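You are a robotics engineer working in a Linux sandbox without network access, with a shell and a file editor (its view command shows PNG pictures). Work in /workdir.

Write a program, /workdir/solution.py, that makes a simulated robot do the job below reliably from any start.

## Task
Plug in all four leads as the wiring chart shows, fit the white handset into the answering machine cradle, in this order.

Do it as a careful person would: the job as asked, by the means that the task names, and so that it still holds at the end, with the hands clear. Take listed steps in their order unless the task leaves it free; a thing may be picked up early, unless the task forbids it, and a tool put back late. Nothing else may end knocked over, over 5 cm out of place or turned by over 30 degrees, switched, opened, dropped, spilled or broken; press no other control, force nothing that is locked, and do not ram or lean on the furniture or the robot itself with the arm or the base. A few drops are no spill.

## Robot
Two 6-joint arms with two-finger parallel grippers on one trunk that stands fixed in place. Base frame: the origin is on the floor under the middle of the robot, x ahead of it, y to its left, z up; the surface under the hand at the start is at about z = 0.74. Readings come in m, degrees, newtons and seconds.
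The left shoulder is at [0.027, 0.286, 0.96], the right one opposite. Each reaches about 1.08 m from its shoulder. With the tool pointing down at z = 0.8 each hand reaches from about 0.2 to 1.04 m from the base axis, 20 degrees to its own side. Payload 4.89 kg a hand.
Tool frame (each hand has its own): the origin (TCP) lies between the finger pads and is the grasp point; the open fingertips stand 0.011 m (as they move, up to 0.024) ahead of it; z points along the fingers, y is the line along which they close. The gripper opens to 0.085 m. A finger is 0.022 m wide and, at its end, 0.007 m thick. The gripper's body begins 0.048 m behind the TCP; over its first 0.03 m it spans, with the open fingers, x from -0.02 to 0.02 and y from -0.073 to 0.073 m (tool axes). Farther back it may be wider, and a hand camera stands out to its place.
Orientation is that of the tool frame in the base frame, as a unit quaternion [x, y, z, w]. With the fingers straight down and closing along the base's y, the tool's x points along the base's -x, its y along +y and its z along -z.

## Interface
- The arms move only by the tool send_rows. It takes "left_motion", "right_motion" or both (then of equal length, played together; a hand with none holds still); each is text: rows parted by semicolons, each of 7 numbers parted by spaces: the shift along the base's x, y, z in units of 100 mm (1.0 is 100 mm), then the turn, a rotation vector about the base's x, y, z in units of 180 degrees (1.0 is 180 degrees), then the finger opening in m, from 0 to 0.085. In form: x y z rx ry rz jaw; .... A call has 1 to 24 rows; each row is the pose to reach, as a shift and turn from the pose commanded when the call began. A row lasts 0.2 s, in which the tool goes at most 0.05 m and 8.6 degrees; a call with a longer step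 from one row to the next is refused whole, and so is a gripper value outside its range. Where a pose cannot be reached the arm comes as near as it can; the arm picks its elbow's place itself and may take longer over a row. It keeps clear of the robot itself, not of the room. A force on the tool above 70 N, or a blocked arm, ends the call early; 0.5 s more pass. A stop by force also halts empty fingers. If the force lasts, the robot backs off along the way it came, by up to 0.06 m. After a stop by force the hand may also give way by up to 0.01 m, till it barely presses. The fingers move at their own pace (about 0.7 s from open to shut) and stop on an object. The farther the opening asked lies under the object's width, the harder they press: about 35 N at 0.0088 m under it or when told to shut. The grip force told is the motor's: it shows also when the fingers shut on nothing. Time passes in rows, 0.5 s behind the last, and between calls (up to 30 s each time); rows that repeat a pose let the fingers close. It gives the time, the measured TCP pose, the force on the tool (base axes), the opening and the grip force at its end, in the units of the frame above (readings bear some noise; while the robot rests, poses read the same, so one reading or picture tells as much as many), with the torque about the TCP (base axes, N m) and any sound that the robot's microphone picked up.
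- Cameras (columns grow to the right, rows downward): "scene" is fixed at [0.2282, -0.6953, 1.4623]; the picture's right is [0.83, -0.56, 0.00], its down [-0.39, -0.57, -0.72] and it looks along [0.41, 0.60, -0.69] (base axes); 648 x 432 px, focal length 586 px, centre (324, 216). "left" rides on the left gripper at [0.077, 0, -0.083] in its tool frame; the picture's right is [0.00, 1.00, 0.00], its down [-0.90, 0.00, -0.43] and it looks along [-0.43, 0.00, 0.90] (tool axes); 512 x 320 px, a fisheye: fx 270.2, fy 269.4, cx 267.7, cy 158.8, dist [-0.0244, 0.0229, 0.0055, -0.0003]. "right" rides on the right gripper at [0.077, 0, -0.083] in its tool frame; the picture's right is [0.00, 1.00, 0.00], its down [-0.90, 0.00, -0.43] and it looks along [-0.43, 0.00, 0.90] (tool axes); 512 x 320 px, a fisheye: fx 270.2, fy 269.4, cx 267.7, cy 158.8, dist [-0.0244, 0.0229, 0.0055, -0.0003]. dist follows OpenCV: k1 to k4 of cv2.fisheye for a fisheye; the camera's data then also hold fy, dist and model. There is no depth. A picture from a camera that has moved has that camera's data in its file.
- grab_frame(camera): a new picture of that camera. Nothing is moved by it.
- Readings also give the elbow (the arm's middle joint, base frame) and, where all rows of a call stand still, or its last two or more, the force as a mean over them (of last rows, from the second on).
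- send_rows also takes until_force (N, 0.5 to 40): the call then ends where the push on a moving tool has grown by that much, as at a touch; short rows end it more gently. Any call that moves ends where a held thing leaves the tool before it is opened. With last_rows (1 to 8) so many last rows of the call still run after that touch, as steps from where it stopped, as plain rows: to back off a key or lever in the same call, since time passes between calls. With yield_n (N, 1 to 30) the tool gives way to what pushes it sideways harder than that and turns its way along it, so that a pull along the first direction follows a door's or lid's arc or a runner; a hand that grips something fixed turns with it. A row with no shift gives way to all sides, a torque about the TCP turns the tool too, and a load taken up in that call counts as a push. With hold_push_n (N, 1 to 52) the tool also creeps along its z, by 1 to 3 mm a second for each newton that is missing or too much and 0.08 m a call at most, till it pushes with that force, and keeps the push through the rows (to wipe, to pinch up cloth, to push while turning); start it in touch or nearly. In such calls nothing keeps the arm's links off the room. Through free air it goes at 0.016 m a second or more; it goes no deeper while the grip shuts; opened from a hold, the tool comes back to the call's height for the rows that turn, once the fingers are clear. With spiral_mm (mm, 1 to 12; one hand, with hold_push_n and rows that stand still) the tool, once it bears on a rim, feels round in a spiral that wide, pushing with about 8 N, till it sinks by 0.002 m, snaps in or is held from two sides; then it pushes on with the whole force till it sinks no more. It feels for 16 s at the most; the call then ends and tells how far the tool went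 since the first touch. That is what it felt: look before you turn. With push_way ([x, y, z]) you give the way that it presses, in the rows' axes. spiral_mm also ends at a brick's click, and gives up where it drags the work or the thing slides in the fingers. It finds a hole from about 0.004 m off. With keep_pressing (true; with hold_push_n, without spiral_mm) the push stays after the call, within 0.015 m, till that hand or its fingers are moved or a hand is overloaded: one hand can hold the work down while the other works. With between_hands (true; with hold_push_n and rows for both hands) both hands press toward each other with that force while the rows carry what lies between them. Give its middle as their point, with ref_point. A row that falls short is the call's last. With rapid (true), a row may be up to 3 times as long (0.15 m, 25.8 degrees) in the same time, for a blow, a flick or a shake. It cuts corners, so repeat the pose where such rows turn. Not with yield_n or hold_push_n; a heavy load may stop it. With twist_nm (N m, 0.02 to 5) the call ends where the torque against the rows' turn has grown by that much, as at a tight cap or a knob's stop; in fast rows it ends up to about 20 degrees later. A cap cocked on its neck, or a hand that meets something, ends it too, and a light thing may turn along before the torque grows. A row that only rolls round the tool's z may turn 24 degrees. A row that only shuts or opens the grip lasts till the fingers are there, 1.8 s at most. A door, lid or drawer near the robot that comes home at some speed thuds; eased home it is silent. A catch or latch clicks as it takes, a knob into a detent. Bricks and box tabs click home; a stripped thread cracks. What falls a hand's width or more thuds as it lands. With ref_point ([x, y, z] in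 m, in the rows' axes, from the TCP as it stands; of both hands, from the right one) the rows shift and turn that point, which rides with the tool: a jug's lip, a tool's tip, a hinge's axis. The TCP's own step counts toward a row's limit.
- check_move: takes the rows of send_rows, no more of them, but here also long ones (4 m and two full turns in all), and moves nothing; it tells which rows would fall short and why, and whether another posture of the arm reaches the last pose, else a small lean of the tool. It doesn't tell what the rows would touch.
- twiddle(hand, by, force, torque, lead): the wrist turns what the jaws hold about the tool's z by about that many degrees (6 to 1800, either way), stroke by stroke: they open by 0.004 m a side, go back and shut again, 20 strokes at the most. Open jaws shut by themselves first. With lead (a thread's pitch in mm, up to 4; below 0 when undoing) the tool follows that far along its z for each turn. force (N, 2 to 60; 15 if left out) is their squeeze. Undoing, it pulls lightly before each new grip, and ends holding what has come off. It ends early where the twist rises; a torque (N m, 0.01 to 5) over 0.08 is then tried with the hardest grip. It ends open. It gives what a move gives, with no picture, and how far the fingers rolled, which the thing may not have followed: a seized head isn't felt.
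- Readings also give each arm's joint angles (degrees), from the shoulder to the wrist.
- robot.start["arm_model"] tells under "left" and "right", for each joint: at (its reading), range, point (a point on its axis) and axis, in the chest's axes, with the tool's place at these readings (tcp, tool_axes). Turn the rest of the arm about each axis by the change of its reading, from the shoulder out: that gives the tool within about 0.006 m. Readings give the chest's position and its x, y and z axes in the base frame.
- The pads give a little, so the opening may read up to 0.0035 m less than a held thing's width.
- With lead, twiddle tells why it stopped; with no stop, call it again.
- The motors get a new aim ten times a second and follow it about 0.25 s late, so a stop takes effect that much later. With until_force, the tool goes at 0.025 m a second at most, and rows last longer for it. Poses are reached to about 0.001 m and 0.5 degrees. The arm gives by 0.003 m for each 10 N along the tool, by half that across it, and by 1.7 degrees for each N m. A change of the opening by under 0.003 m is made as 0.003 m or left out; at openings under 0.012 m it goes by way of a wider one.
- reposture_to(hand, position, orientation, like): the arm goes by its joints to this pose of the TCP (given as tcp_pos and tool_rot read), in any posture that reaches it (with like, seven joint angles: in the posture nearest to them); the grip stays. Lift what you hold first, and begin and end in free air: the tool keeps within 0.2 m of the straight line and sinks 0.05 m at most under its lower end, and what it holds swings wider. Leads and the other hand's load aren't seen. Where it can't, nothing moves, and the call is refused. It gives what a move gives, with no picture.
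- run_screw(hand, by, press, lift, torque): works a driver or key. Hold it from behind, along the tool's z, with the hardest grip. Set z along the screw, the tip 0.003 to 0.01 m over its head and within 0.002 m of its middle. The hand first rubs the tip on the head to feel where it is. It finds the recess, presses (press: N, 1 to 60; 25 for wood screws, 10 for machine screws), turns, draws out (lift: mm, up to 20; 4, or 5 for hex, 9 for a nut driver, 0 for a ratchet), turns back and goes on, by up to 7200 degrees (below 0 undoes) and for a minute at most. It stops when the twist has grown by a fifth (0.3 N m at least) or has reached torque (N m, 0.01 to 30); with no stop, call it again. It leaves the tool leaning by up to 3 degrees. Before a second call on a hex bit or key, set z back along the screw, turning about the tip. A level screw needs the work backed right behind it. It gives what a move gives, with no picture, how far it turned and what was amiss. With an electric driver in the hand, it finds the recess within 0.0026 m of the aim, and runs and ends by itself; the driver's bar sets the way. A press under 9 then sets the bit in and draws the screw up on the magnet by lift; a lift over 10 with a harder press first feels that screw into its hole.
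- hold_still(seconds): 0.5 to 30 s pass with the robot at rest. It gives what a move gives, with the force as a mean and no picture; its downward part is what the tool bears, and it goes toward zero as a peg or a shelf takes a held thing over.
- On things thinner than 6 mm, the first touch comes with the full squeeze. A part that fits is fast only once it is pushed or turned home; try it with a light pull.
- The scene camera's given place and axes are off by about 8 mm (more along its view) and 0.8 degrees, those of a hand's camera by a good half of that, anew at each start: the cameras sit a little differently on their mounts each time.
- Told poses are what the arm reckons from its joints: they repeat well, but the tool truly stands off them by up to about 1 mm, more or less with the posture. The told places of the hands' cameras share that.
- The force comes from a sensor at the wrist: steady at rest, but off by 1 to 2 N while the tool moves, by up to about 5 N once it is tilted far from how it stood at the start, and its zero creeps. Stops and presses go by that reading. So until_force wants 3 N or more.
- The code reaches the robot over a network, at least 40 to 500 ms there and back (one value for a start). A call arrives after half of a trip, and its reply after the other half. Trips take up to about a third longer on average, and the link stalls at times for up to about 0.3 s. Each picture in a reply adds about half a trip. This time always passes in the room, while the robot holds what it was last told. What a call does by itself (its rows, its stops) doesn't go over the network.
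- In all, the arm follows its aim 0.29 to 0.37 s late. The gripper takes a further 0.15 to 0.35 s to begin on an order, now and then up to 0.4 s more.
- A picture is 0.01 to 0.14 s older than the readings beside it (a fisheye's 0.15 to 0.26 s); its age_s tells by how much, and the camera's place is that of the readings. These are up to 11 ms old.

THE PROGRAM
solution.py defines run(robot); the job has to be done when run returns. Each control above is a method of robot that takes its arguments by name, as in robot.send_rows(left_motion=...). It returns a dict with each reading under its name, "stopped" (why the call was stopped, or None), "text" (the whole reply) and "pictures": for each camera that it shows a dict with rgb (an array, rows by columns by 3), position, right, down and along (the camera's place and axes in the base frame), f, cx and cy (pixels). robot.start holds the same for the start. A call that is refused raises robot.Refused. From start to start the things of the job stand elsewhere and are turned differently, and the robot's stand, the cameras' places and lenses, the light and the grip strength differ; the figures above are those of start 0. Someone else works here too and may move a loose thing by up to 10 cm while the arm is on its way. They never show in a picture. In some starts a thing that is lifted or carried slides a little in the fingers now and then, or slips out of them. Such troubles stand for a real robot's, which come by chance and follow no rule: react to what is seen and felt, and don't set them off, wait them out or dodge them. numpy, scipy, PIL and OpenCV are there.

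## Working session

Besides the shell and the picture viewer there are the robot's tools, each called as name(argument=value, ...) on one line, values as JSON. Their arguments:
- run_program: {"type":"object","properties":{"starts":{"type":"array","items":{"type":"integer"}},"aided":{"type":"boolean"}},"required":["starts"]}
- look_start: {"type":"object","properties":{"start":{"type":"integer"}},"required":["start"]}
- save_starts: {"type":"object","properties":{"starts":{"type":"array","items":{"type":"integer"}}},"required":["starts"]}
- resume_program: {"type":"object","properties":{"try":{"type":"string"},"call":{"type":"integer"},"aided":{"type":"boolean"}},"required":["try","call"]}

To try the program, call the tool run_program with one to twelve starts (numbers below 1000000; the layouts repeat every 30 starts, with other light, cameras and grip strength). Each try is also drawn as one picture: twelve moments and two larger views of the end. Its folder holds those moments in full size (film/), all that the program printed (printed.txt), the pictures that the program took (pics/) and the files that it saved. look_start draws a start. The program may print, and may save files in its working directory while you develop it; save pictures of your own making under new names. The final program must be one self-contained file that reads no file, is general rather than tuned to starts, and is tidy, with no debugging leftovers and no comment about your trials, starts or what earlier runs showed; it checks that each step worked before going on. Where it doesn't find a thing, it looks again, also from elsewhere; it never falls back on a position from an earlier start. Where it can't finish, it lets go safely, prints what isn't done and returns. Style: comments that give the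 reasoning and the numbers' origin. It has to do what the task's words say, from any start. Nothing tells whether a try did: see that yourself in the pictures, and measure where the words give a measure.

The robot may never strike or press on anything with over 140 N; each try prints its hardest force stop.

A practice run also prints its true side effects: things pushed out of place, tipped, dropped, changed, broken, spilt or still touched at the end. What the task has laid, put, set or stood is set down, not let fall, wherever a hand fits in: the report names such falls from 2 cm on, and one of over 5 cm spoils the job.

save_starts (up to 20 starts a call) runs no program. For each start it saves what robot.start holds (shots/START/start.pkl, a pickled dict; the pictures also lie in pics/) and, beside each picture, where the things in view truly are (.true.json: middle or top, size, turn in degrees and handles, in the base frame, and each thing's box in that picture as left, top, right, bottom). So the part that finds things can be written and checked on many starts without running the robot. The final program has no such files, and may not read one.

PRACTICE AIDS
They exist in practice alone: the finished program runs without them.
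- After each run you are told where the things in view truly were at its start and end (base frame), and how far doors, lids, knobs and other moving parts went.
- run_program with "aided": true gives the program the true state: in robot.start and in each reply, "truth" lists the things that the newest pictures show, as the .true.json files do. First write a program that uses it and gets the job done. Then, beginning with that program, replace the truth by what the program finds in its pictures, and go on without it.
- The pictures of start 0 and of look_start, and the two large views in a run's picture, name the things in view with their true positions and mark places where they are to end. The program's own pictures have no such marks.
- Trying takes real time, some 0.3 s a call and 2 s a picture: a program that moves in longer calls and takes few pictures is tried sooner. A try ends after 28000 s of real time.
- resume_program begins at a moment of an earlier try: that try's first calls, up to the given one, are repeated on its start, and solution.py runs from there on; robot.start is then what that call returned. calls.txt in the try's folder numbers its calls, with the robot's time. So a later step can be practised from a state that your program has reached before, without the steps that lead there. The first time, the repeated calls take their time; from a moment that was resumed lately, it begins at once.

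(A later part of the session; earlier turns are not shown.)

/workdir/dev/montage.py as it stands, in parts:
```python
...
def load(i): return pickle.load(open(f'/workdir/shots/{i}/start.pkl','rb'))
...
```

View /workdir/view/scene0.png

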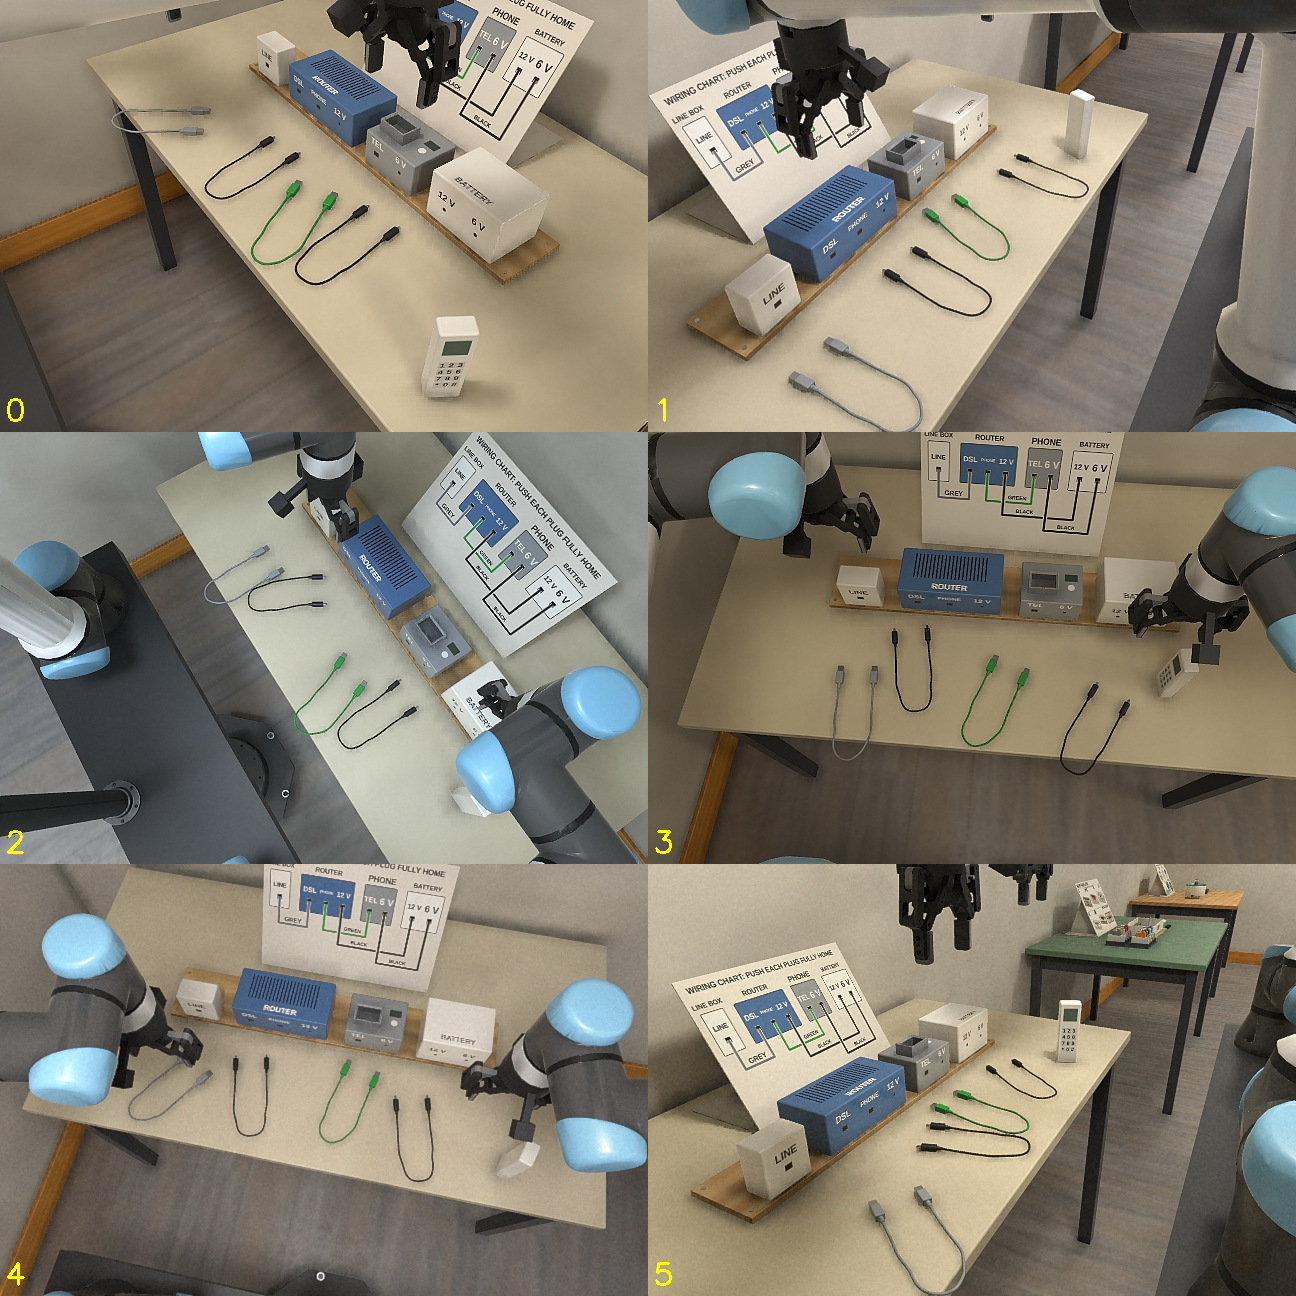

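View /workdir/view/scene1.png

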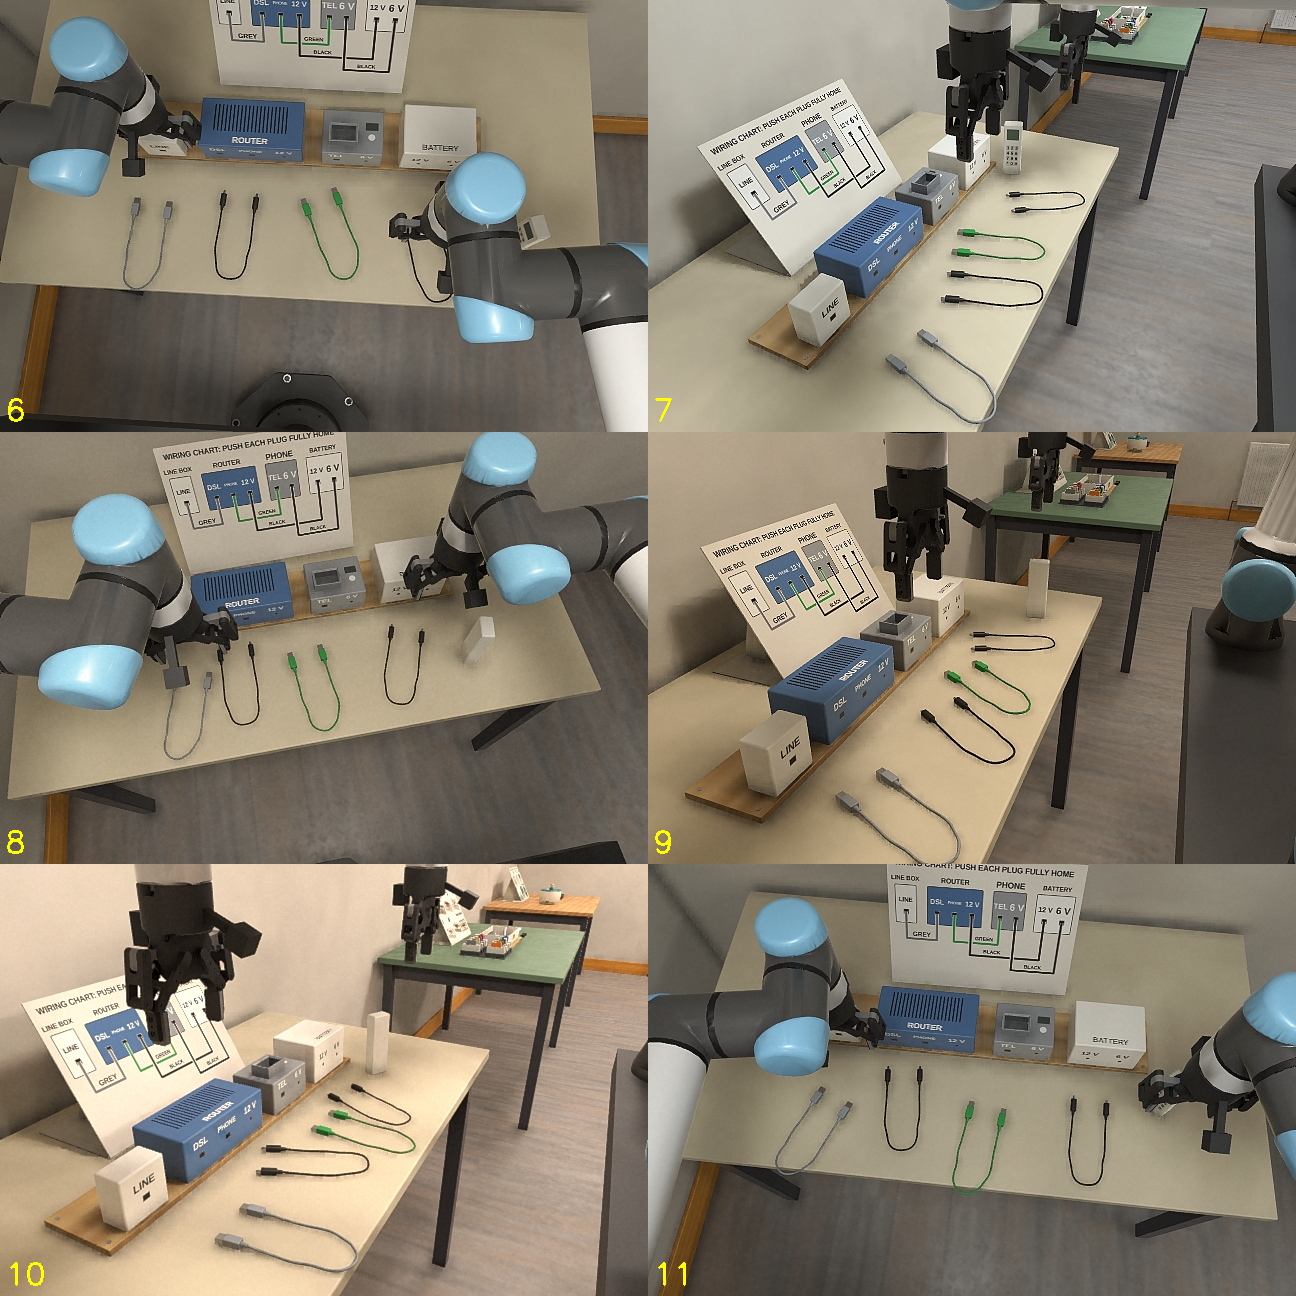

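View /workdir/view/scene2.png

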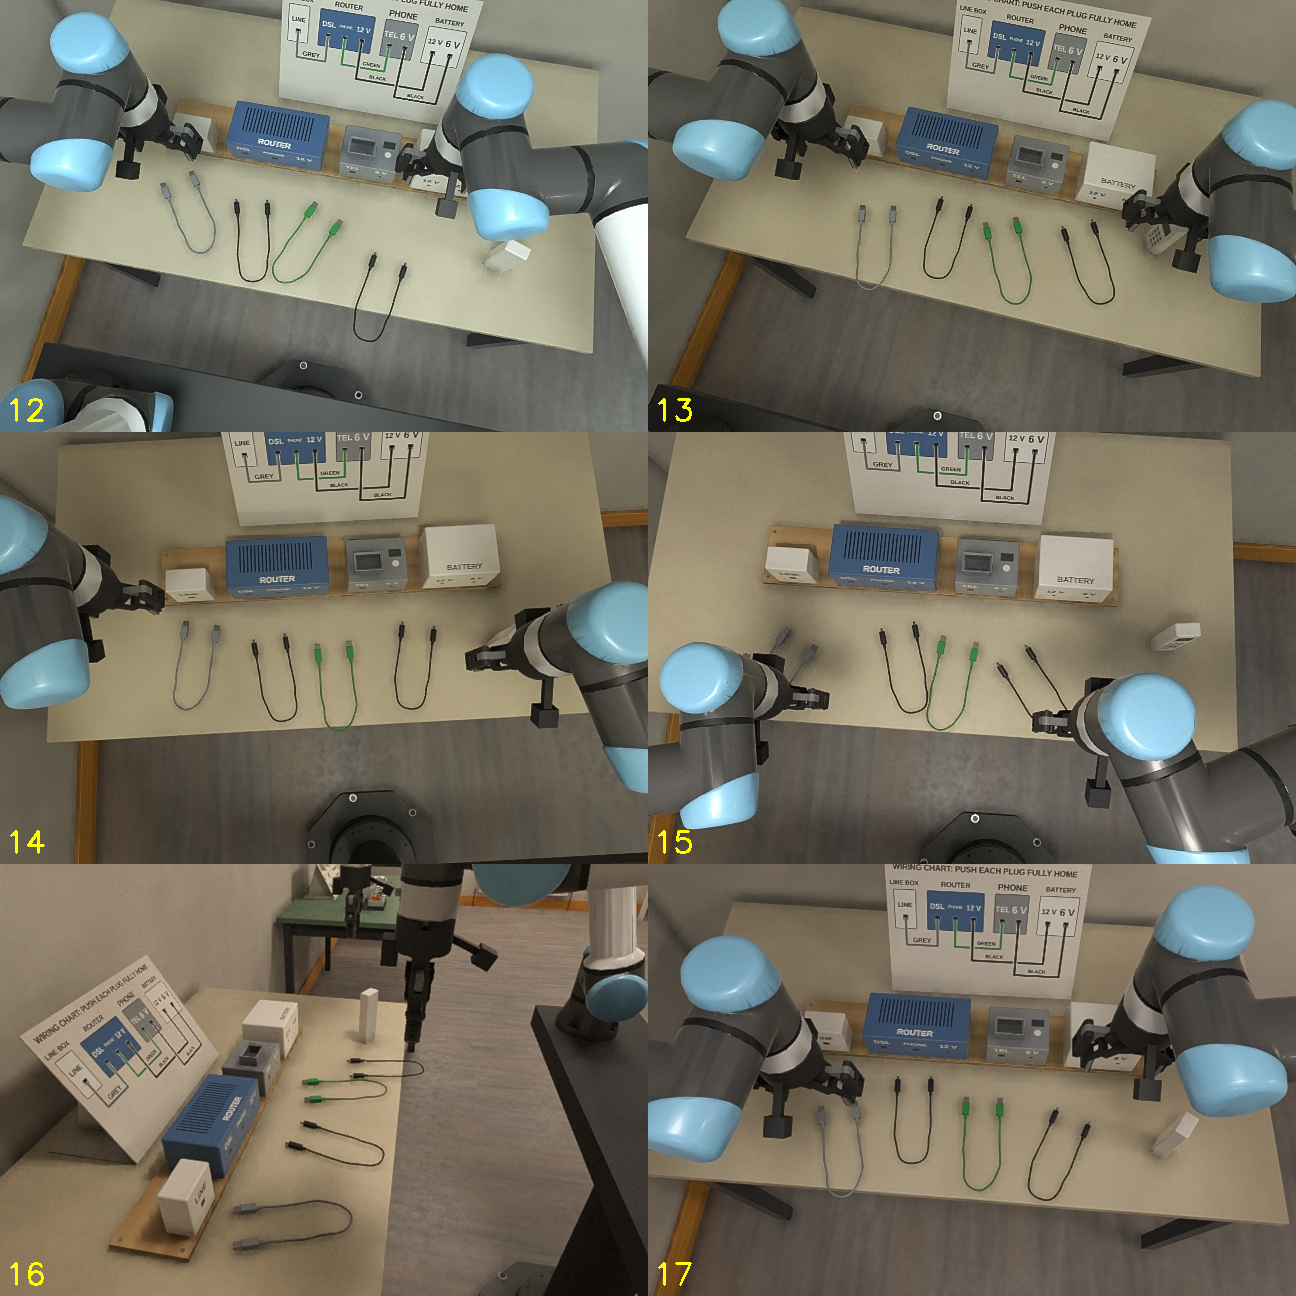

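View /workdir/view/scene3.png

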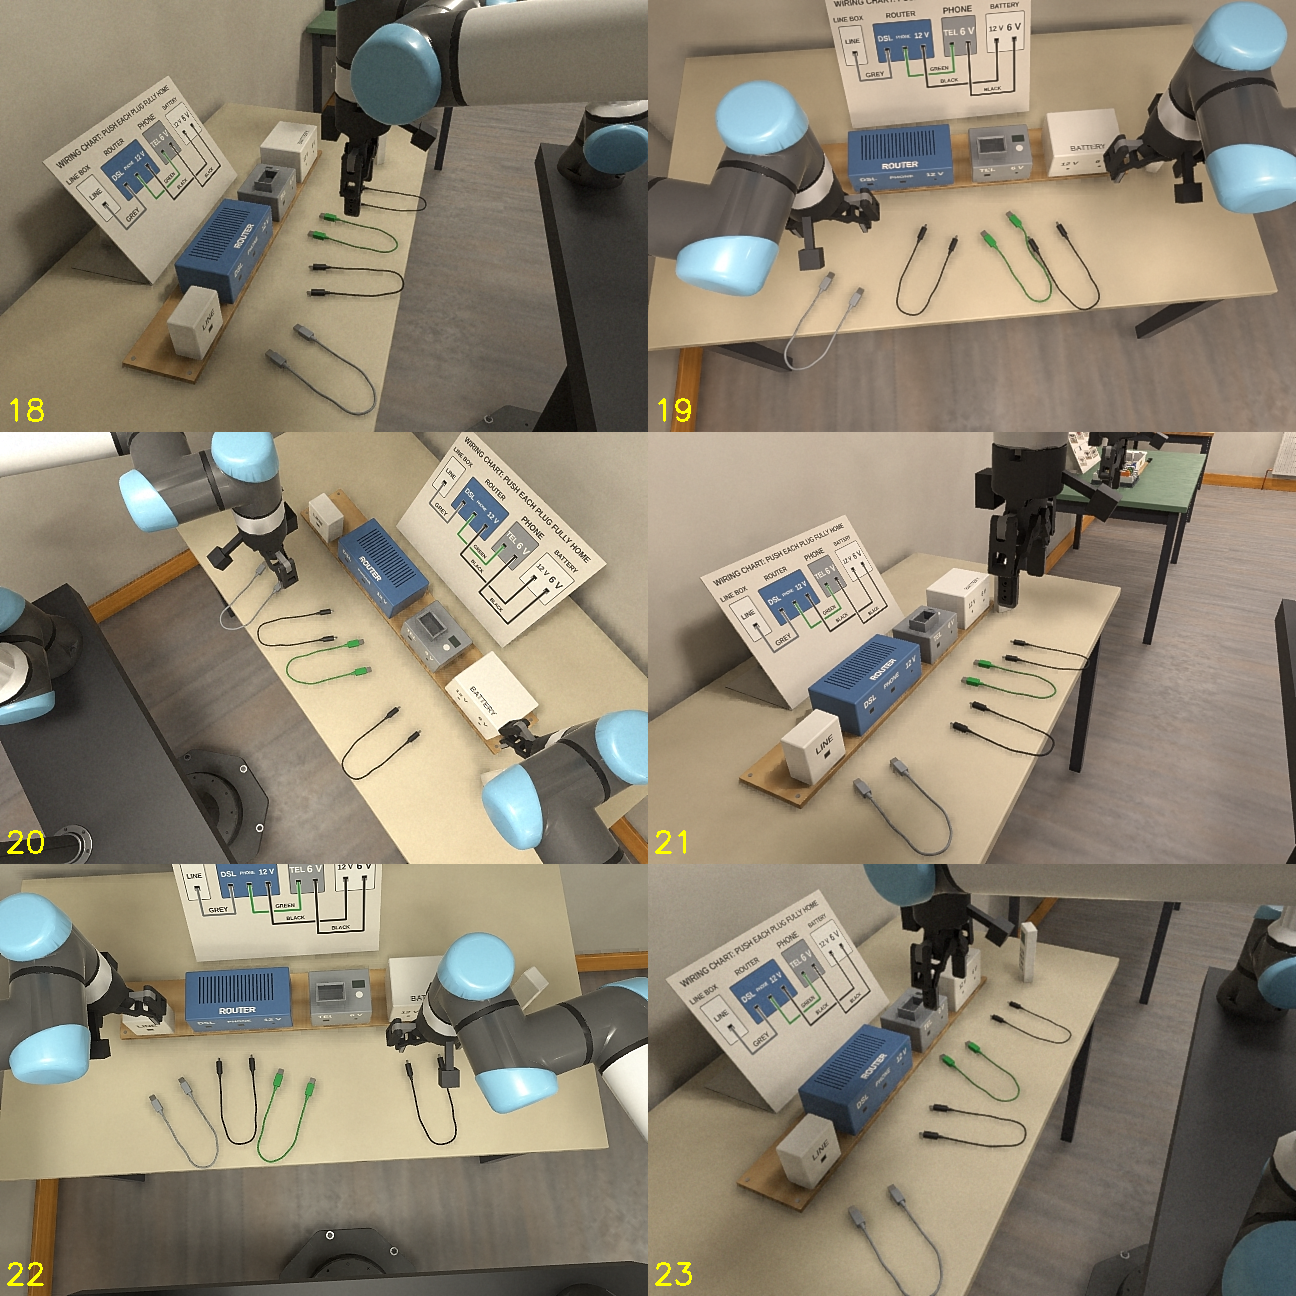

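View /workdir/view/scene4.png

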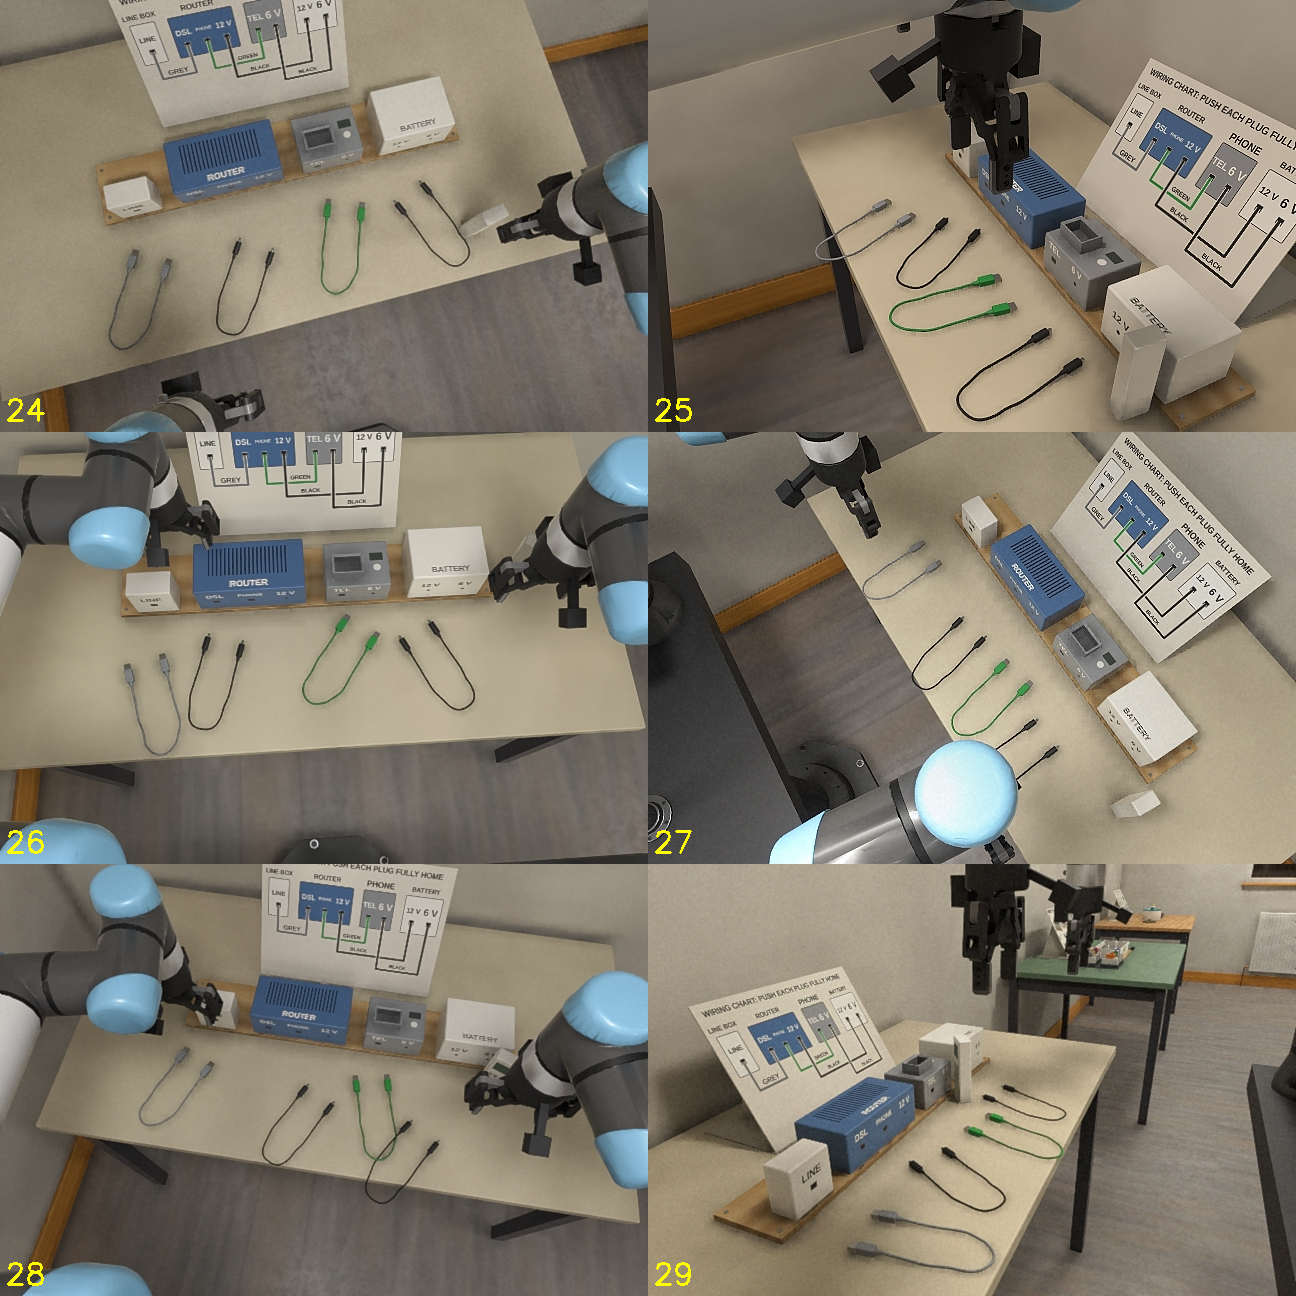

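```bash
cd /workdir; cat > dev/truths.py <<'EOF'
import pickle, json, numpy as np
for i in range(30):
    d=pickle.load(open(f'shots/{i}/start.pkl','rb'))
    T={}
    for c in ('scene','left','right'):
        for t in json.load(open(f'shots/{i}/pics/000_{c}.true.json'))['things']:
            T[(t['name'],tuple(t.get('centre',t.get('top'))))]=t
    s=f"{i:2d} ch={np.round(d['chest position'],3)} L={d['left_tcp_pos']} R={d['right_tcp_pos']}\n   "
    for (n,c),t in T.items():
        if 'lead' in n: continue
        s+=f" {n[:2]}{n.split()[-1][:1]}({c[0]:.2f},{c[1]:.2f},{c[2]:.3f},{t['yaw']:.0f})"
    print(s)
    print('   ',set((n,tuple(t['size'])) for (n,c),t in T.items() if 'size' in t)) if i<3 else None
EOF
python3 dev/truths.py
```

```text
 0 ch=[-0.    0.    0.96] L=[0.5352, 0.1672, 1.05] R=[0.6452, -0.2665, 1.0942]
    grp(0.62,0.29,0.746,-128) grp(0.57,0.23,0.746,-128) grp(0.64,-0.03,0.746,-61) grp(0.68,-0.09,0.746,-61) blp(0.68,0.12,0.746,-79) blp(0.69,0.05,0.746,-80) blp(0.71,-0.14,0.746,-82) blp(0.72,-0.21,0.746,-82) whh(0.59,-0.47,0.814,-33) anc(0.84,-0.09,0.824,-90)
    {('white handset', (0.048, 0.028, 0.148)), ('green plug', (0.015, 0.012, 0.05)), ('grey plug', (0.015, 0.012, 0.05)), ('answering machine cradle', (0.051, 0.031)), ('black plug', (0.013, 0.013, 0.046))}
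 1 ch=[-0.    0.    0.96] L=[0.6153, 0.234, 1.0528] R=[0.6063, -0.2087, 1.0888]
    grp(0.58,0.41,0.746,-91) grp(0.58,0.33,0.746,-91) grp(0.64,0.00,0.746,-111) grp(0.61,-0.07,0.746,-111) blp(0.60,0.17,0.746,-97) blp(0.59,0.10,0.746,-97) blp(0.58,-0.20,0.746,-95) blp(0.57,-0.27,0.746,-95) whh(0.48,-0.35,0.814,-22) anc(0.73,-0.05,0.824,-90)
    {('white handset', (0.048, 0.028, 0.148)), ('green plug', (0.015, 0.012, 0.05)), ('grey plug', (0.015, 0.012, 0.05)), ('answering machine cradle', (0.051, 0.031)), ('black plug', (0.013, 0.013, 0.046))}
 2 ch=[-0.    0.    0.96] L=[0.5341, 0.171, 1.11] R=[0.5831, -0.2791, 1.047]
    grp(0.46,0.36,0.746,-90) grp(0.46,0.29,0.746,-90) grp(0.47,0.01,0.746,-66) grp(0.47,-0.07,0.746,-69) blp(0.54,0.23,0.746,-122) blp(0.50,0.17,0.746,-122) blp(0.54,-0.10,0.746,-83) blp(0.54,-0.17,0.746,-90) whh(0.53,-0.39,0.814,89) anc(0.66,-0.05,0.824,-90)
    {('white handset', (0.048, 0.028, 0.148)), ('green plug', (0.015, 0.012, 0.05)), ('grey plug', (0.015, 0.012, 0.05)), ('answering machine cradle', (0.051, 0.031)), ('black plug', (0.013, 0.013, 0.046))}
 3 ch=[ 0.   -0.    0.96] L=[0.6165, 0.3914, 1.1444] R=[0.5496, -0.1106, 1.0701]
    grp(0.56,0.47,0.746,-85) grp(0.56,0.40,0.746,-85) grp(0.61,0.15,0.746,-110) grp(0.58,0.08,0.746,-110) blp(0.66,0.37,0.746,-79) blp(0.67,0.29,0.746,-79) blp(0.57,-0.06,0.746,-118) blp(0.53,-0.13,0.746,-118) whh(0.59,-0.21,0.814,-175) anc(0.77,0.06,0.824,-90)
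 4 ch=[-0.   -0.    0.96] L=[0.4907, 0.3618, 1.0925] R=[0.5322, -0.1768, 1.0755]
    grp(0.62,0.46,0.746,-125) grp(0.58,0.40,0.746,-125) grp(0.67,0.08,0.746,-103) grp(0.65,0.01,0.746,-103) blp(0.63,0.34,0.746,-77) blp(0.64,0.27,0.746,-77) blp(0.60,-0.04,0.746,-77) blp(0.62,-0.11,0.746,-77) whh(0.51,-0.29,0.814,-19) anc(0.77,0.06,0.824,-90)
 5 ch=[ 0.   -0.    0.96] L=[0.4778, 0.2924, 1.1083] R=[0.5409, -0.1482, 1.1249]
    grp(0.54,0.39,0.746,-124) grp(0.50,0.33,0.746,-124) grp(0.62,0.09,0.746,-98) grp(0.61,0.02,0.746,-98) blp(0.57,0.22,0.746,-70) blp(0.59,0.15,0.746,-72) blp(0.62,-0.12,0.746,-122) blp(0.58,-0.19,0.746,-122) whh(0.48,-0.27,0.814,-155) anc(0.73,0.02,0.824,-90)
 6 ch=[ 0.   -0.    0.96] L=[0.6501, 0.2124, 1.0671] R=[0.5103, -0.2315, 1.0773]
    grp(0.60,0.36,0.746,-94) grp(0.60,0.29,0.746,-94) grp(0.62,-0.01,0.746,-67) grp(0.65,-0.08,0.746,-67) blp(0.63,0.17,0.746,-94) blp(0.63,0.10,0.746,-94) blp(0.59,-0.23,0.746,-75) blp(0.61,-0.30,0.746,-75) whh(0.58,-0.47,0.814,-164) anc(0.77,-0.09,0.824,-90)
 7 ch=[-0.   -0.    0.96] L=[0.6155, 0.2041, 1.1054] R=[0.6194, -0.2872, 1.037]
    grp(0.70,0.35,0.746,-106) grp(0.68,0.28,0.746,-106) grp(0.73,0.04,0.746,-73) grp(0.75,-0.03,0.746,-73) blp(0.69,0.18,0.746,-71) blp(0.71,0.11,0.746,-71) blp(0.68,-0.16,0.746,-57) blp(0.72,-0.22,0.746,-57) whh(0.77,-0.34,0.814,-162) anc(0.87,-0.05,0.824,-90)
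 8 ch=[-0.    0.    0.96] L=[0.5455, 0.1316, 1.1068] R=[0.6061, -0.284, 1.0622]
    grp(0.66,0.25,0.746,-104) grp(0.64,0.18,0.746,-104) grp(0.65,-0.01,0.746,-84) grp(0.66,-0.09,0.746,-84) blp(0.70,0.15,0.746,-89) blp(0.70,0.07,0.746,-89) blp(0.68,-0.26,0.746,-111) blp(0.66,-0.32,0.746,-111) whh(0.60,-0.42,0.814,-11) anc(0.80,-0.12,0.824,-90)
 9 ch=[-0.    0.    0.96] L=[0.5439, 0.1363, 1.035] R=[0.4965, -0.3384, 1.0587]
    grp(0.60,0.28,0.746,-112) grp(0.57,0.21,0.746,-112) grp(0.60,-0.11,0.746,-120) grp(0.56,-0.17,0.746,-120) blp(0.58,0.04,0.746,-122) blp(0.55,-0.02,0.746,-122) blp(0.59,-0.25,0.746,-67) blp(0.62,-0.31,0.746,-67) whh(0.53,-0.48,0.814,10) anc(0.73,-0.12,0.824,-90)
10 ch=[ 0.   -0.    0.96] L=[0.6433, 0.4124, 1.0732] R=[0.5472, -0.1212, 1.0668]
    grp(0.62,0.39,0.746,-83) grp(0.63,0.32,0.746,-83) grp(0.65,0.06,0.746,-91) grp(0.65,-0.01,0.746,-91) blp(0.67,0.22,0.746,-64) blp(0.70,0.16,0.746,-64) blp(0.70,-0.08,0.746,-110) blp(0.67,-0.15,0.746,-110) whh(0.68,-0.26,0.814,63) anc(0.80,0.02,0.824,-90)
11 ch=[-0.   -0.    0.96] L=[0.6248, 0.3815, 1.0493] R=[0.5414, -0.1442, 1.106]
    grp(0.62,0.51,0.746,-113) grp(0.59,0.45,0.746,-113) grp(0.62,0.17,0.746,-98) grp(0.61,0.10,0.746,-98) blp(0.69,0.36,0.746,-84) blp(0.70,0.29,0.746,-84) blp(0.66,-0.05,0.746,-92) blp(0.66,-0.13,0.746,-92) whh(0.68,-0.24,0.814,-142) anc(0.80,0.09,0.824,-90)
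12 ch=[ 0.   -0.    0.96] L=[0.5183, 0.3135, 1.0697] R=[0.5415, -0.1444, 1.0809]
    grp(0.54,0.42,0.746,-54) grp(0.58,0.36,0.746,-54) grp(0.56,0.08,0.746,-113) grp(0.53,0.01,0.746,-114) blp(0.53,0.25,0.746,-71) blp(0.54,0.18,0.746,-76) blp(0.47,-0.08,0.746,-100) blp(0.45,-0.15,0.746,-100) whh(0.51,-0.35,0.814,71) anc(0.69,-0.01,0.824,-90)
13 ch=[0.   0.   0.96] L=[0.5797, 0.2729, 1.0954] R=[0.5812, -0.2699, 1.0862]
    grp(0.61,0.30,0.746,-77) grp(0.62,0.23,0.746,-77) grp(0.64,0.01,0.746,-65) grp(0.67,-0.06,0.746,-65) blp(0.68,0.13,0.746,-92) blp(0.67,0.06,0.746,-92) blp(0.67,-0.17,0.746,-63) blp(0.70,-0.23,0.746,-63) whh(0.70,-0.37,0.814,-160) anc(0.80,-0.05,0.824,-90)
14 ch=[0.   0.   0.96] L=[0.6521, 0.4204, 1.1173] R=[0.541, -0.1474, 1.105]
    grp(0.69,0.44,0.746,-101) grp(0.68,0.37,0.746,-101) grp(0.62,0.14,0.746,-88) grp(0.63,0.07,0.746,-88) blp(0.64,0.28,0.746,-82) blp(0.65,0.21,0.746,-82) blp(0.67,-0.05,0.746,-101) blp(0.65,-0.12,0.746,-101) whh(0.62,-0.26,0.814,-51) anc(0.80,0.02,0.824,-90)
15 ch=[0.   0.   0.96] L=[0.4843, 0.369, 1.0351] R=[0.4682, -0.0728, 1.1326]
    grp(0.64,0.50,0.746,-119) grp(0.60,0.44,0.746,-119) grp(0.64,0.16,0.746,-98) grp(0.63,0.09,0.746,-98) blp(0.65,0.28,0.746,-74) blp(0.67,0.21,0.746,-74) blp(0.60,0.02,0.746,-54) blp(0.64,-0.04,0.746,-54) whh(0.68,-0.32,0.814,-84) anc(0.80,0.09,0.824,-90)
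16 ch=[-0.    0.    0.96] L=[0.5282, 0.1868, 1.0704] R=[0.6927, -0.3799, 1.0376]
    grp(0.75,0.37,0.746,-70) grp(0.77,0.30,0.746,-70) grp(0.72,-0.03,0.746,-73) grp(0.74,-0.10,0.746,-73) blp(0.73,0.13,0.746,-102) blp(0.71,0.06,0.746,-102) blp(0.64,-0.15,0.746,-76) blp(0.65,-0.22,0.746,-76) whh(0.64,-0.34,0.814,62) anc(0.87,-0.05,0.824,-90)
17 ch=[-0.   -0.    0.96] L=[0.5148, 0.2218, 1.1095] R=[0.5817, -0.1948, 1.1352]
    grp(0.61,0.33,0.746,-76) grp(0.62,0.26,0.746,-76) grp(0.65,0.03,0.746,-88) grp(0.65,-0.04,0.746,-88) blp(0.69,0.18,0.746,-85) blp(0.70,0.11,0.746,-85) blp(0.65,-0.16,0.746,-112) blp(0.62,-0.22,0.746,-112) whh(0.60,-0.38,0.814,-33) anc(0.80,-0.05,0.824,-90)
18 ch=[-0.    0.    0.96] L=[0.5374, 0.1594, 1.04] R=[0.6782, -0.3793, 1.0679]
    grp(0.64,0.27,0.746,-114) grp(0.61,0.20,0.746,-114) grp(0.66,-0.06,0.746,-96) grp(0.66,-0.14,0.746,-96) blp(0.62,0.10,0.746,-76) blp(0.63,0.03,0.746,-76) blp(0.61,-0.21,0.746,-87) blp(0.61,-0.28,0.746,-87) whh(0.60,-0.43,0.814,134) anc(0.80,-0.12,0.824,-90)
19 ch=[-0.   -0.    0.96] L=[0.5403, 0.1483, 1.0978] R=[0.5765, -0.314, 1.1207]
    grp(0.56,0.24,0.746,-123) grp(0.52,0.18,0.746,-123) grp(0.62,-0.10,0.746,-56) grp(0.67,-0.16,0.746,-56) blp(0.65,0.04,0.746,-116) blp(0.62,-0.02,0.746,-116) blp(0.61,-0.19,0.746,-67) blp(0.63,-0.26,0.746,-67) whh(0.78,-0.49,0.814,161) anc(0.80,-0.12,0.824,-90)
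20 ch=[ 0.   -0.    0.96] L=[0.5377, 0.1584, 1.0851] R=[0.6792, -0.3674, 1.0494]
    grp(0.58,0.34,0.746,-67) grp(0.59,0.27,0.746,-73) grp(0.66,0.04,0.746,-112) grp(0.63,-0.03,0.746,-112) blp(0.65,0.14,0.746,-115) blp(0.61,0.08,0.746,-117) blp(0.63,-0.15,0.746,-87) blp(0.63,-0.22,0.746,-87) whh(0.71,-0.40,0.814,70) anc(0.80,-0.05,0.824,-90)
21 ch=[ 0.   -0.    0.96] L=[0.563, 0.3024, 1.1269] R=[0.5835, -0.2745, 1.0983]
    grp(0.79,0.38,0.746,-114) grp(0.77,0.32,0.746,-114) grp(0.76,0.04,0.746,-86) grp(0.77,-0.03,0.746,-86) blp(0.72,0.18,0.746,-95) blp(0.71,0.11,0.746,-95) blp(0.72,-0.08,0.746,-83) blp(0.73,-0.15,0.746,-83) whh(0.83,-0.30,0.814,-127) anc(0.91,-0.01,0.824,-90)
22 ch=[ 0.   -0.    0.96] L=[0.6048, 0.3481, 1.0801] R=[0.5454, -0.1283, 1.0526]
    grp(0.53,0.41,0.746,-60) grp(0.57,0.34,0.746,-60) grp(0.57,0.14,0.746,-110) grp(0.55,0.07,0.746,-110) blp(0.61,0.27,0.746,-87) blp(0.61,0.20,0.746,-87) blp(0.58,-0.14,0.746,-82) blp(0.59,-0.21,0.746,-82) whh(0.72,-0.39,0.814,32) anc(0.73,0.02,0.824,-90)
23 ch=[0.   0.   0.96] L=[0.5353, 0.1663, 1.0599] R=[0.5727, -0.2034, 1.1002]
    grp(0.60,0.39,0.746,-121) grp(0.56,0.33,0.746,-121) grp(0.63,-0.01,0.746,-116) grp(0.60,-0.08,0.746,-116) blp(0.57,0.19,0.746,-78) blp(0.58,0.12,0.746,-78) blp(0.59,-0.20,0.746,-104) blp(0.57,-0.27,0.746,-104) whh(0.60,-0.41,0.814,129) anc(0.73,-0.05,0.824,-90)
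24 ch=[-0.   -0.    0.96] L=[0.5223, 0.2022, 1.1204] R=[0.6467, -0.3169, 1.0386]
    grp(0.81,0.38,0.746,-120) grp(0.78,0.32,0.746,-120) grp(0.81,-0.04,0.746,-110) grp(0.79,-0.11,0.746,-110) blp(0.78,0.17,0.746,-122) blp(0.75,0.10,0.746,-122) blp(0.78,-0.19,0.746,-67) blp(0.81,-0.26,0.746,-67) whh(0.70,-0.33,0.814,100) anc(0.94,-0.05,0.824,-90)
25 ch=[ 0.   -0.    0.96] L=[0.6218, 0.3516, 1.1191] R=[0.5438, -0.1366, 1.1325]
    grp(0.56,0.37,0.746,-67) grp(0.59,0.30,0.746,-67) grp(0.66,0.08,0.746,-97) grp(0.65,0.01,0.746,-97) blp(0.65,0.26,0.746,-56) blp(0.69,0.20,0.746,-56) blp(0.68,-0.07,0.746,-80) blp(0.69,-0.14,0.746,-80) whh(0.72,-0.23,0.814,175) anc(0.80,0.02,0.824,-90)
26 ch=[ 0.   -0.    0.96] L=[0.6814, 0.2333, 1.0403] R=[0.546, -0.293, 1.0791]
    grp(0.56,0.40,0.746,-76) grp(0.57,0.33,0.746,-76) grp(0.64,-0.04,0.746,-126) grp(0.60,-0.10,0.746,-126) blp(0.62,0.24,0.746,-106) blp(0.60,0.17,0.746,-106) blp(0.59,-0.16,0.746,-64) blp(0.62,-0.23,0.746,-64) whh(0.73,-0.41,0.814,60) anc(0.73,-0.05,0.824,-90) wic(0.96,0.04,0.873,-90)
27 ch=[0.   0.   0.96] L=[0.5375, 0.1582, 1.1339] R=[0.4544, -0.3282, 1.1372]
    grp(0.67,0.29,0.746,-85) grp(0.67,0.21,0.746,-85) grp(0.67,-0.09,0.746,-77) grp(0.69,-0.16,0.746,-77) blp(0.65,0.06,0.746,-75) blp(0.67,-0.01,0.746,-75) blp(0.65,-0.23,0.746,-86) blp(0.66,-0.31,0.746,-86) whh(0.72,-0.47,0.814,-4) anc(0.84,-0.16,0.824,-90)
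28 ch=[0.   0.   0.96] L=[0.6616, 0.417, 1.0358] R=[0.5483, -0.1162, 1.0949]
    grp(0.71,0.51,0.746,-112) grp(0.68,0.45,0.746,-112) grp(0.70,0.10,0.746,-75) grp(0.72,0.03,0.746,-77) blp(0.67,0.22,0.746,-117) blp(0.64,0.16,0.746,-117) blp(0.62,-0.02,0.747,-126) blp(0.58,-0.08,0.746,-122) whh(0.75,-0.19,0.814,-112) anc(0.84,0.06,0.824,-90)
29 ch=[-0.   -0.    0.96] L=[0.5462, 0.1241, 1.1004] R=[0.539, -0.318, 1.0423]
    grp(0.68,0.28,0.746,-82) grp(0.69,0.21,0.746,-82) grp(0.67,-0.08,0.746,-104) grp(0.65,-0.15,0.746,-104) blp(0.71,0.07,0.746,-116) blp(0.68,0.01,0.746,-116) blp(0.70,-0.23,0.746,-108) blp(0.68,-0.30,0.746,-108) whh(0.76,-0.22,0.814,131) anc(0.84,-0.16,0.824,-90)
```

```bash
cd /workdir; cat > dev/base.py <<'EOF'
import time, pickle
import numpy as np, cv2
from scipy.spatial.transform import Rotation as Rot

DOWN = np.array([[-1.,0,0],[0,1,0],[0,0,-1]])
def tool(yaw=0., lean=0., roll=0.):
    # lean>0: fingers point forward/down
    return (Rot.from_euler('z',yaw,degrees=True)*Rot.from_euler('x',roll,degrees=True)*Rot.from_euler('y',-lean,degrees=True)).as_matrix()@DOWN

class Rig:
    def __init__(s, robot):
        s.r=robot; s.last=robot.start; s.jaw={'left':.085,'right':.085}; s.log=[]
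    def pose(s,h):
        return np.array(s.last[h+'_tcp_pos']), Rot.from_quat(s.last[h+'_tool_rot']).as_matrix()
    def move(s,h,p=None,R=None,jaw=None,step=.045,hold=0,**kw):
        p0,R0=s.pose(h)
        p=p0 if p is None else np.array(p,float); R=R0 if R is None else R
        if jaw is not None: s.jaw[h]=jaw
        rv=Rot.from_matrix(R@R0.T).as_rotvec()
        n=max(1,int(np.ceil(max(np.linalg.norm(p-p0)/step,np.degrees(np.linalg.norm(rv))/8))))
        if n+hold>24:
            f=20/n
            s.move(h,p0+(p-p0)*f,Rot.from_rotvec(rv*f).as_matrix()@R0,step=step,**kw)
            return s.move(h,p,R,step=step,hold=hold,**kw)
        fs=[(k+1)/n for k in range(n)]+[1]*hold
        rows=';'.join(' '.join(f'{v:.5f}' for v in [*((p-p0)*f*10),*(rv*f/np.pi),s.jaw[h]]) for f in fs)
        t=time.time()
        s.last=s.r.send_rows(**{h+'_motion':rows},**kw)
        q,Q=s.pose(h)
        print(h,'move err',np.round((q-p)*1000,1),round(np.degrees(Rot.from_matrix(Q@R.T).magnitude()),2),'stop',s.last['stopped'],'F',s.last[h+'_ft_force'],'gap',s.last[h+'_finger_gap'],s.last[h+'_grip_force'],'clock',s.last['clock'],'pics',list(s.last.get('pictures',{})),'real',round(time.time()-t,1))
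        return s.last
    def grab(s,cam,tag=''):
        t=time.time()
        r=s.r.grab_frame(camera=cam)
        s.log.append((tag,cam,r,{k:v for k,v in s.last.items() if k!='pictures'}))
        print('grab',cam,tag,round(time.time()-t,1))
        return r
    def save(s,name='log.pkl'):
        pickle.dump(s.log,open(name,'wb'))
EOF
cat dev/base.py > solution.py; cat >> solution.py <<'EOF'

def run(robot):
    g=Rig(robot)
    r=g.move('right',[.60,-.40,1.10],tool())
    print(r['text']); print(r.keys())
    r=g.grab('right'); print(r['text']); print(r.keys())
    print(robot.check_move(left_motion='0 0 -1 0 0 0 0.085'))
    g.move('left',[.66,.0,.92],tool()); g.grab('left')
    g.move('left',[.66,-.06,.81],tool(),hold=2); g.grab('left')
    g.move('left',[.70,.08,.80],tool(),hold=2); g.grab('left')
    g.move('left',[.72,.06,.80],tool(0,25),hold=2); g.grab('left'); g.grab('scene')
    g.move('left',[.75,.20,.80],tool(0,25),hold=2); g.grab('left')
    g.move('left',[.75,-.09,.80],tool(0,25),hold=2); g.grab('left')
    g.move('left',[.75,-.20,.80],tool(0,25),hold=2); g.grab('left')
    g.move('left',[.72,-.09,.90],tool(0,25),hold=2); g.grab('left')
    g.move('left',[.83,-.09,.90],tool(0,0),hold=2); g.grab('left')
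    g.move('left',[.62,.26,.90],tool(-38,0),hold=2)
    g.move('left',[.61,.25,.78],tool(-38,0),hold=2); g.grab('left')
    g.move('left',[.61,.25,.78],tool(-38,0),jaw=0,hold=4); g.grab('left')
    g.move('left',[.61,.25,.78],tool(-38,0),jaw=0.03,hold=4); g.grab('left')
    g.move('left',[.61,.25,1.0],tool(0,0),hold=2)
    g.save()
EOF
```

```text
(no output)
```

run_program(starts=[0], aided=true)

```text
start 0: the program ran to its end; ended at 42 s after 30 calls; force stops 0; side effects: none; picture: runs/003_start0/film.png
truly, at the start (base frame, m): grey lead middle [0.512, 0.328, 0.742]; grey plug middle [0.616, 0.291, 0.746], turned -128.0 degrees; grey plug middle [0.571, 0.235, 0.746], turned -128.0 degrees; green lead middle [0.57, -0.11, 0.743]; green plug middle [0.644, -0.029, 0.746], turned -61.0 degrees; green plug middle [0.678, -0.092, 0.746], turned -61.0 degrees; black lead middle [0.582, 0.064, 0.743]; black plug middle [0.677, 0.118, 0.746], turned -79.0 degrees; black plug middle [0.69, 0.048, 0.746], turned -80.0 degrees; black lead middle [0.61, -0.194, 0.743]; black plug middle [0.706, -0.143, 0.746], turned -82.0 degrees; black plug middle [0.717, -0.214, 0.746], turned -82.0 degrees; white handset middle [0.589, -0.467, 0.814], turned -33.0 degrees; answering machine cradle top [0.836, -0.086, 0.824], turned -90.0 degrees
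truly, at the end (base frame, m): grey lead middle [0.512, 0.328, 0.742]; grey plug middle [0.616, 0.291, 0.746], turned -128.0 degrees; grey plug middle [0.571, 0.235, 0.746], turned -128.0 degrees; green lead middle [0.57, -0.11, 0.743]; green plug middle [0.644, -0.029, 0.746], turned -61.0 degrees; green plug middle [0.678, -0.092, 0.746], turned -61.0 degrees; black lead middle [0.582, 0.064, 0.743]; black plug middle [0.677, 0.118, 0.746], turned -79.0 degrees; black plug middle [0.69, 0.048, 0.746], turned -80.0 degrees; black lead middle [0.61, -0.194, 0.743]; black plug middle [0.706, -0.143, 0.746], turned -82.0 degrees; black plug middle [0.717, -0.214, 0.746], turned -82.0 degrees; white handset middle [0.589, -0.467, 0.814], turned -33.0 degrees; answering machine cradle top [0.836, -0.086, 0.824], turned -90.0 degrees
, 'yaw': -80.0, 'tilt': 90, 'foot_top_z': [0.74, 0.753]}, {'name': 'black lead', 'centre': [0.61, -0.194, 0.743], 'corners': [[0.548, -0.18, 0.742], [0.553, -0.226, 0.742], [0.696, -0.218, 0.746], [0.685, -0.146, 0.746]], 'top_z': 0.746}, {'name': 'black plug', 'centre': [0.706, -0.143, 0.746], 'size': [0.013, 0.013, 0.046], 'yaw': -82.0, 'tilt': 90, 'foot_top_z': [0.74, 0.753]}, {'name': 'black plug', 'centre': [0.717, -0.214, 0.746], 'size': [0.013, 0.013, 0.046], 'yaw': -82.0, 'tilt': 90, 'foot_top_z': [0.74, 0.753]}, {'name': 'white handset', 'centre': [0.589, -0.467, 0.814], 'size': [0.048, 0.028, 0.148], 'yaw': -33.0, 'tilt': 0, 'foot_top_z': [0.74, 0.888]}, {'name': 'answering machine cradle', 'top': [0.836, -0.086, 0.824], 'size': [0.051, 0.031], 'yaw': -90.0}], 'pictures': {}}
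left move err [0.  0.1 0. ] 0.26 stop None F [0.6, -0.2, 0.0] gap 0.0852 0.2 clock 4.7 pics [] real 1.4
grab left  0.7
left move err [ 0.   0.3 -0.4] 0.28 stop None F [0.0, 0.0, 0.1] gap 0.0852 0.0 clock 7.3 pics [] real 1.3
grab left  0.7
left move err [-0.1  0.3  0.5] 0.34 stop None F [0.1, -0.5, -0.1] gap 0.0852 0.0 clock 10.0 pics [] real 1.4
grab left  0.7
left move err [ 0.3  0.1 -0.2] 0.48 stop None F [-0.9, 0.5, 0.2] gap 0.0852 0.1 clock 12.7 pics [] real 1.4
grab left  0.8
grab scene  0.6
left move err [-0.3  0.   0.3] 0.18 stop None F [-0.6, -0.3, -0.1] gap 0.0852 0.1 clock 15.9 pics [] real 1.4
grab left  0.8
left move err [ 0.1 -0.4  0. ] 0.13 stop None F [-0.8, 0.5, -0.4] gap 0.0852 0.1 clock 19.4 pics [] real 1.8
grab left  0.8
left move err [-0.6  0.  -0.5] 0.26 stop None F [-0.5, 0.1, -0.1] gap 0.0852 0.1 clock 21.9 pics [] real 1.4
grab left  0.8
left move err [ 0.4  0.  -0.1] 0.23 stop None F [-0.5, -0.1, -0.1] gap 0.0852 0.0 clock 24.6 pics [] real 1.5
grab left  0.9
left move err [-9.4  0.4  0.2] 2.3 stop None F [-0.1, -0.1, 0.3] gap 0.0852 0.0 clock 27.6 pics [] real 1.7
grab left  0.8
left move err [-0.4  0.2  0. ] 0.25 stop None F [0.2, -0.1, -0.4] gap 0.0852 0.0 clock 31.5 pics [] real 2.4
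left move err [ 0.  -0.7 -0.2] 0.33 stop None F [0.5, 0.0, 0.3] gap 0.0852 0.0 clock 33.6 pics [] real 1.5
grab left  0.8
left move err [-0.1  1.   0.1] 0.18 stop None F [0.5, 0.0, 0.3] gap 0.0 26.1 clock 36.2 pics [] real 1.5
grab left  0.8
left move err [ 0.3 -0.6 -0.1] 0.18 stop None F [0.2, 0.2, -0.1] gap 0.03 0.0 clock 38.7 pics [] real 1.4
grab left  0.8
left move err [-0.1  0.   0.3] 0.36 stop None F [0.2, -0.4, -0.5] gap 0.03 0.1 clock 41.6 pics [] real 1.7
```

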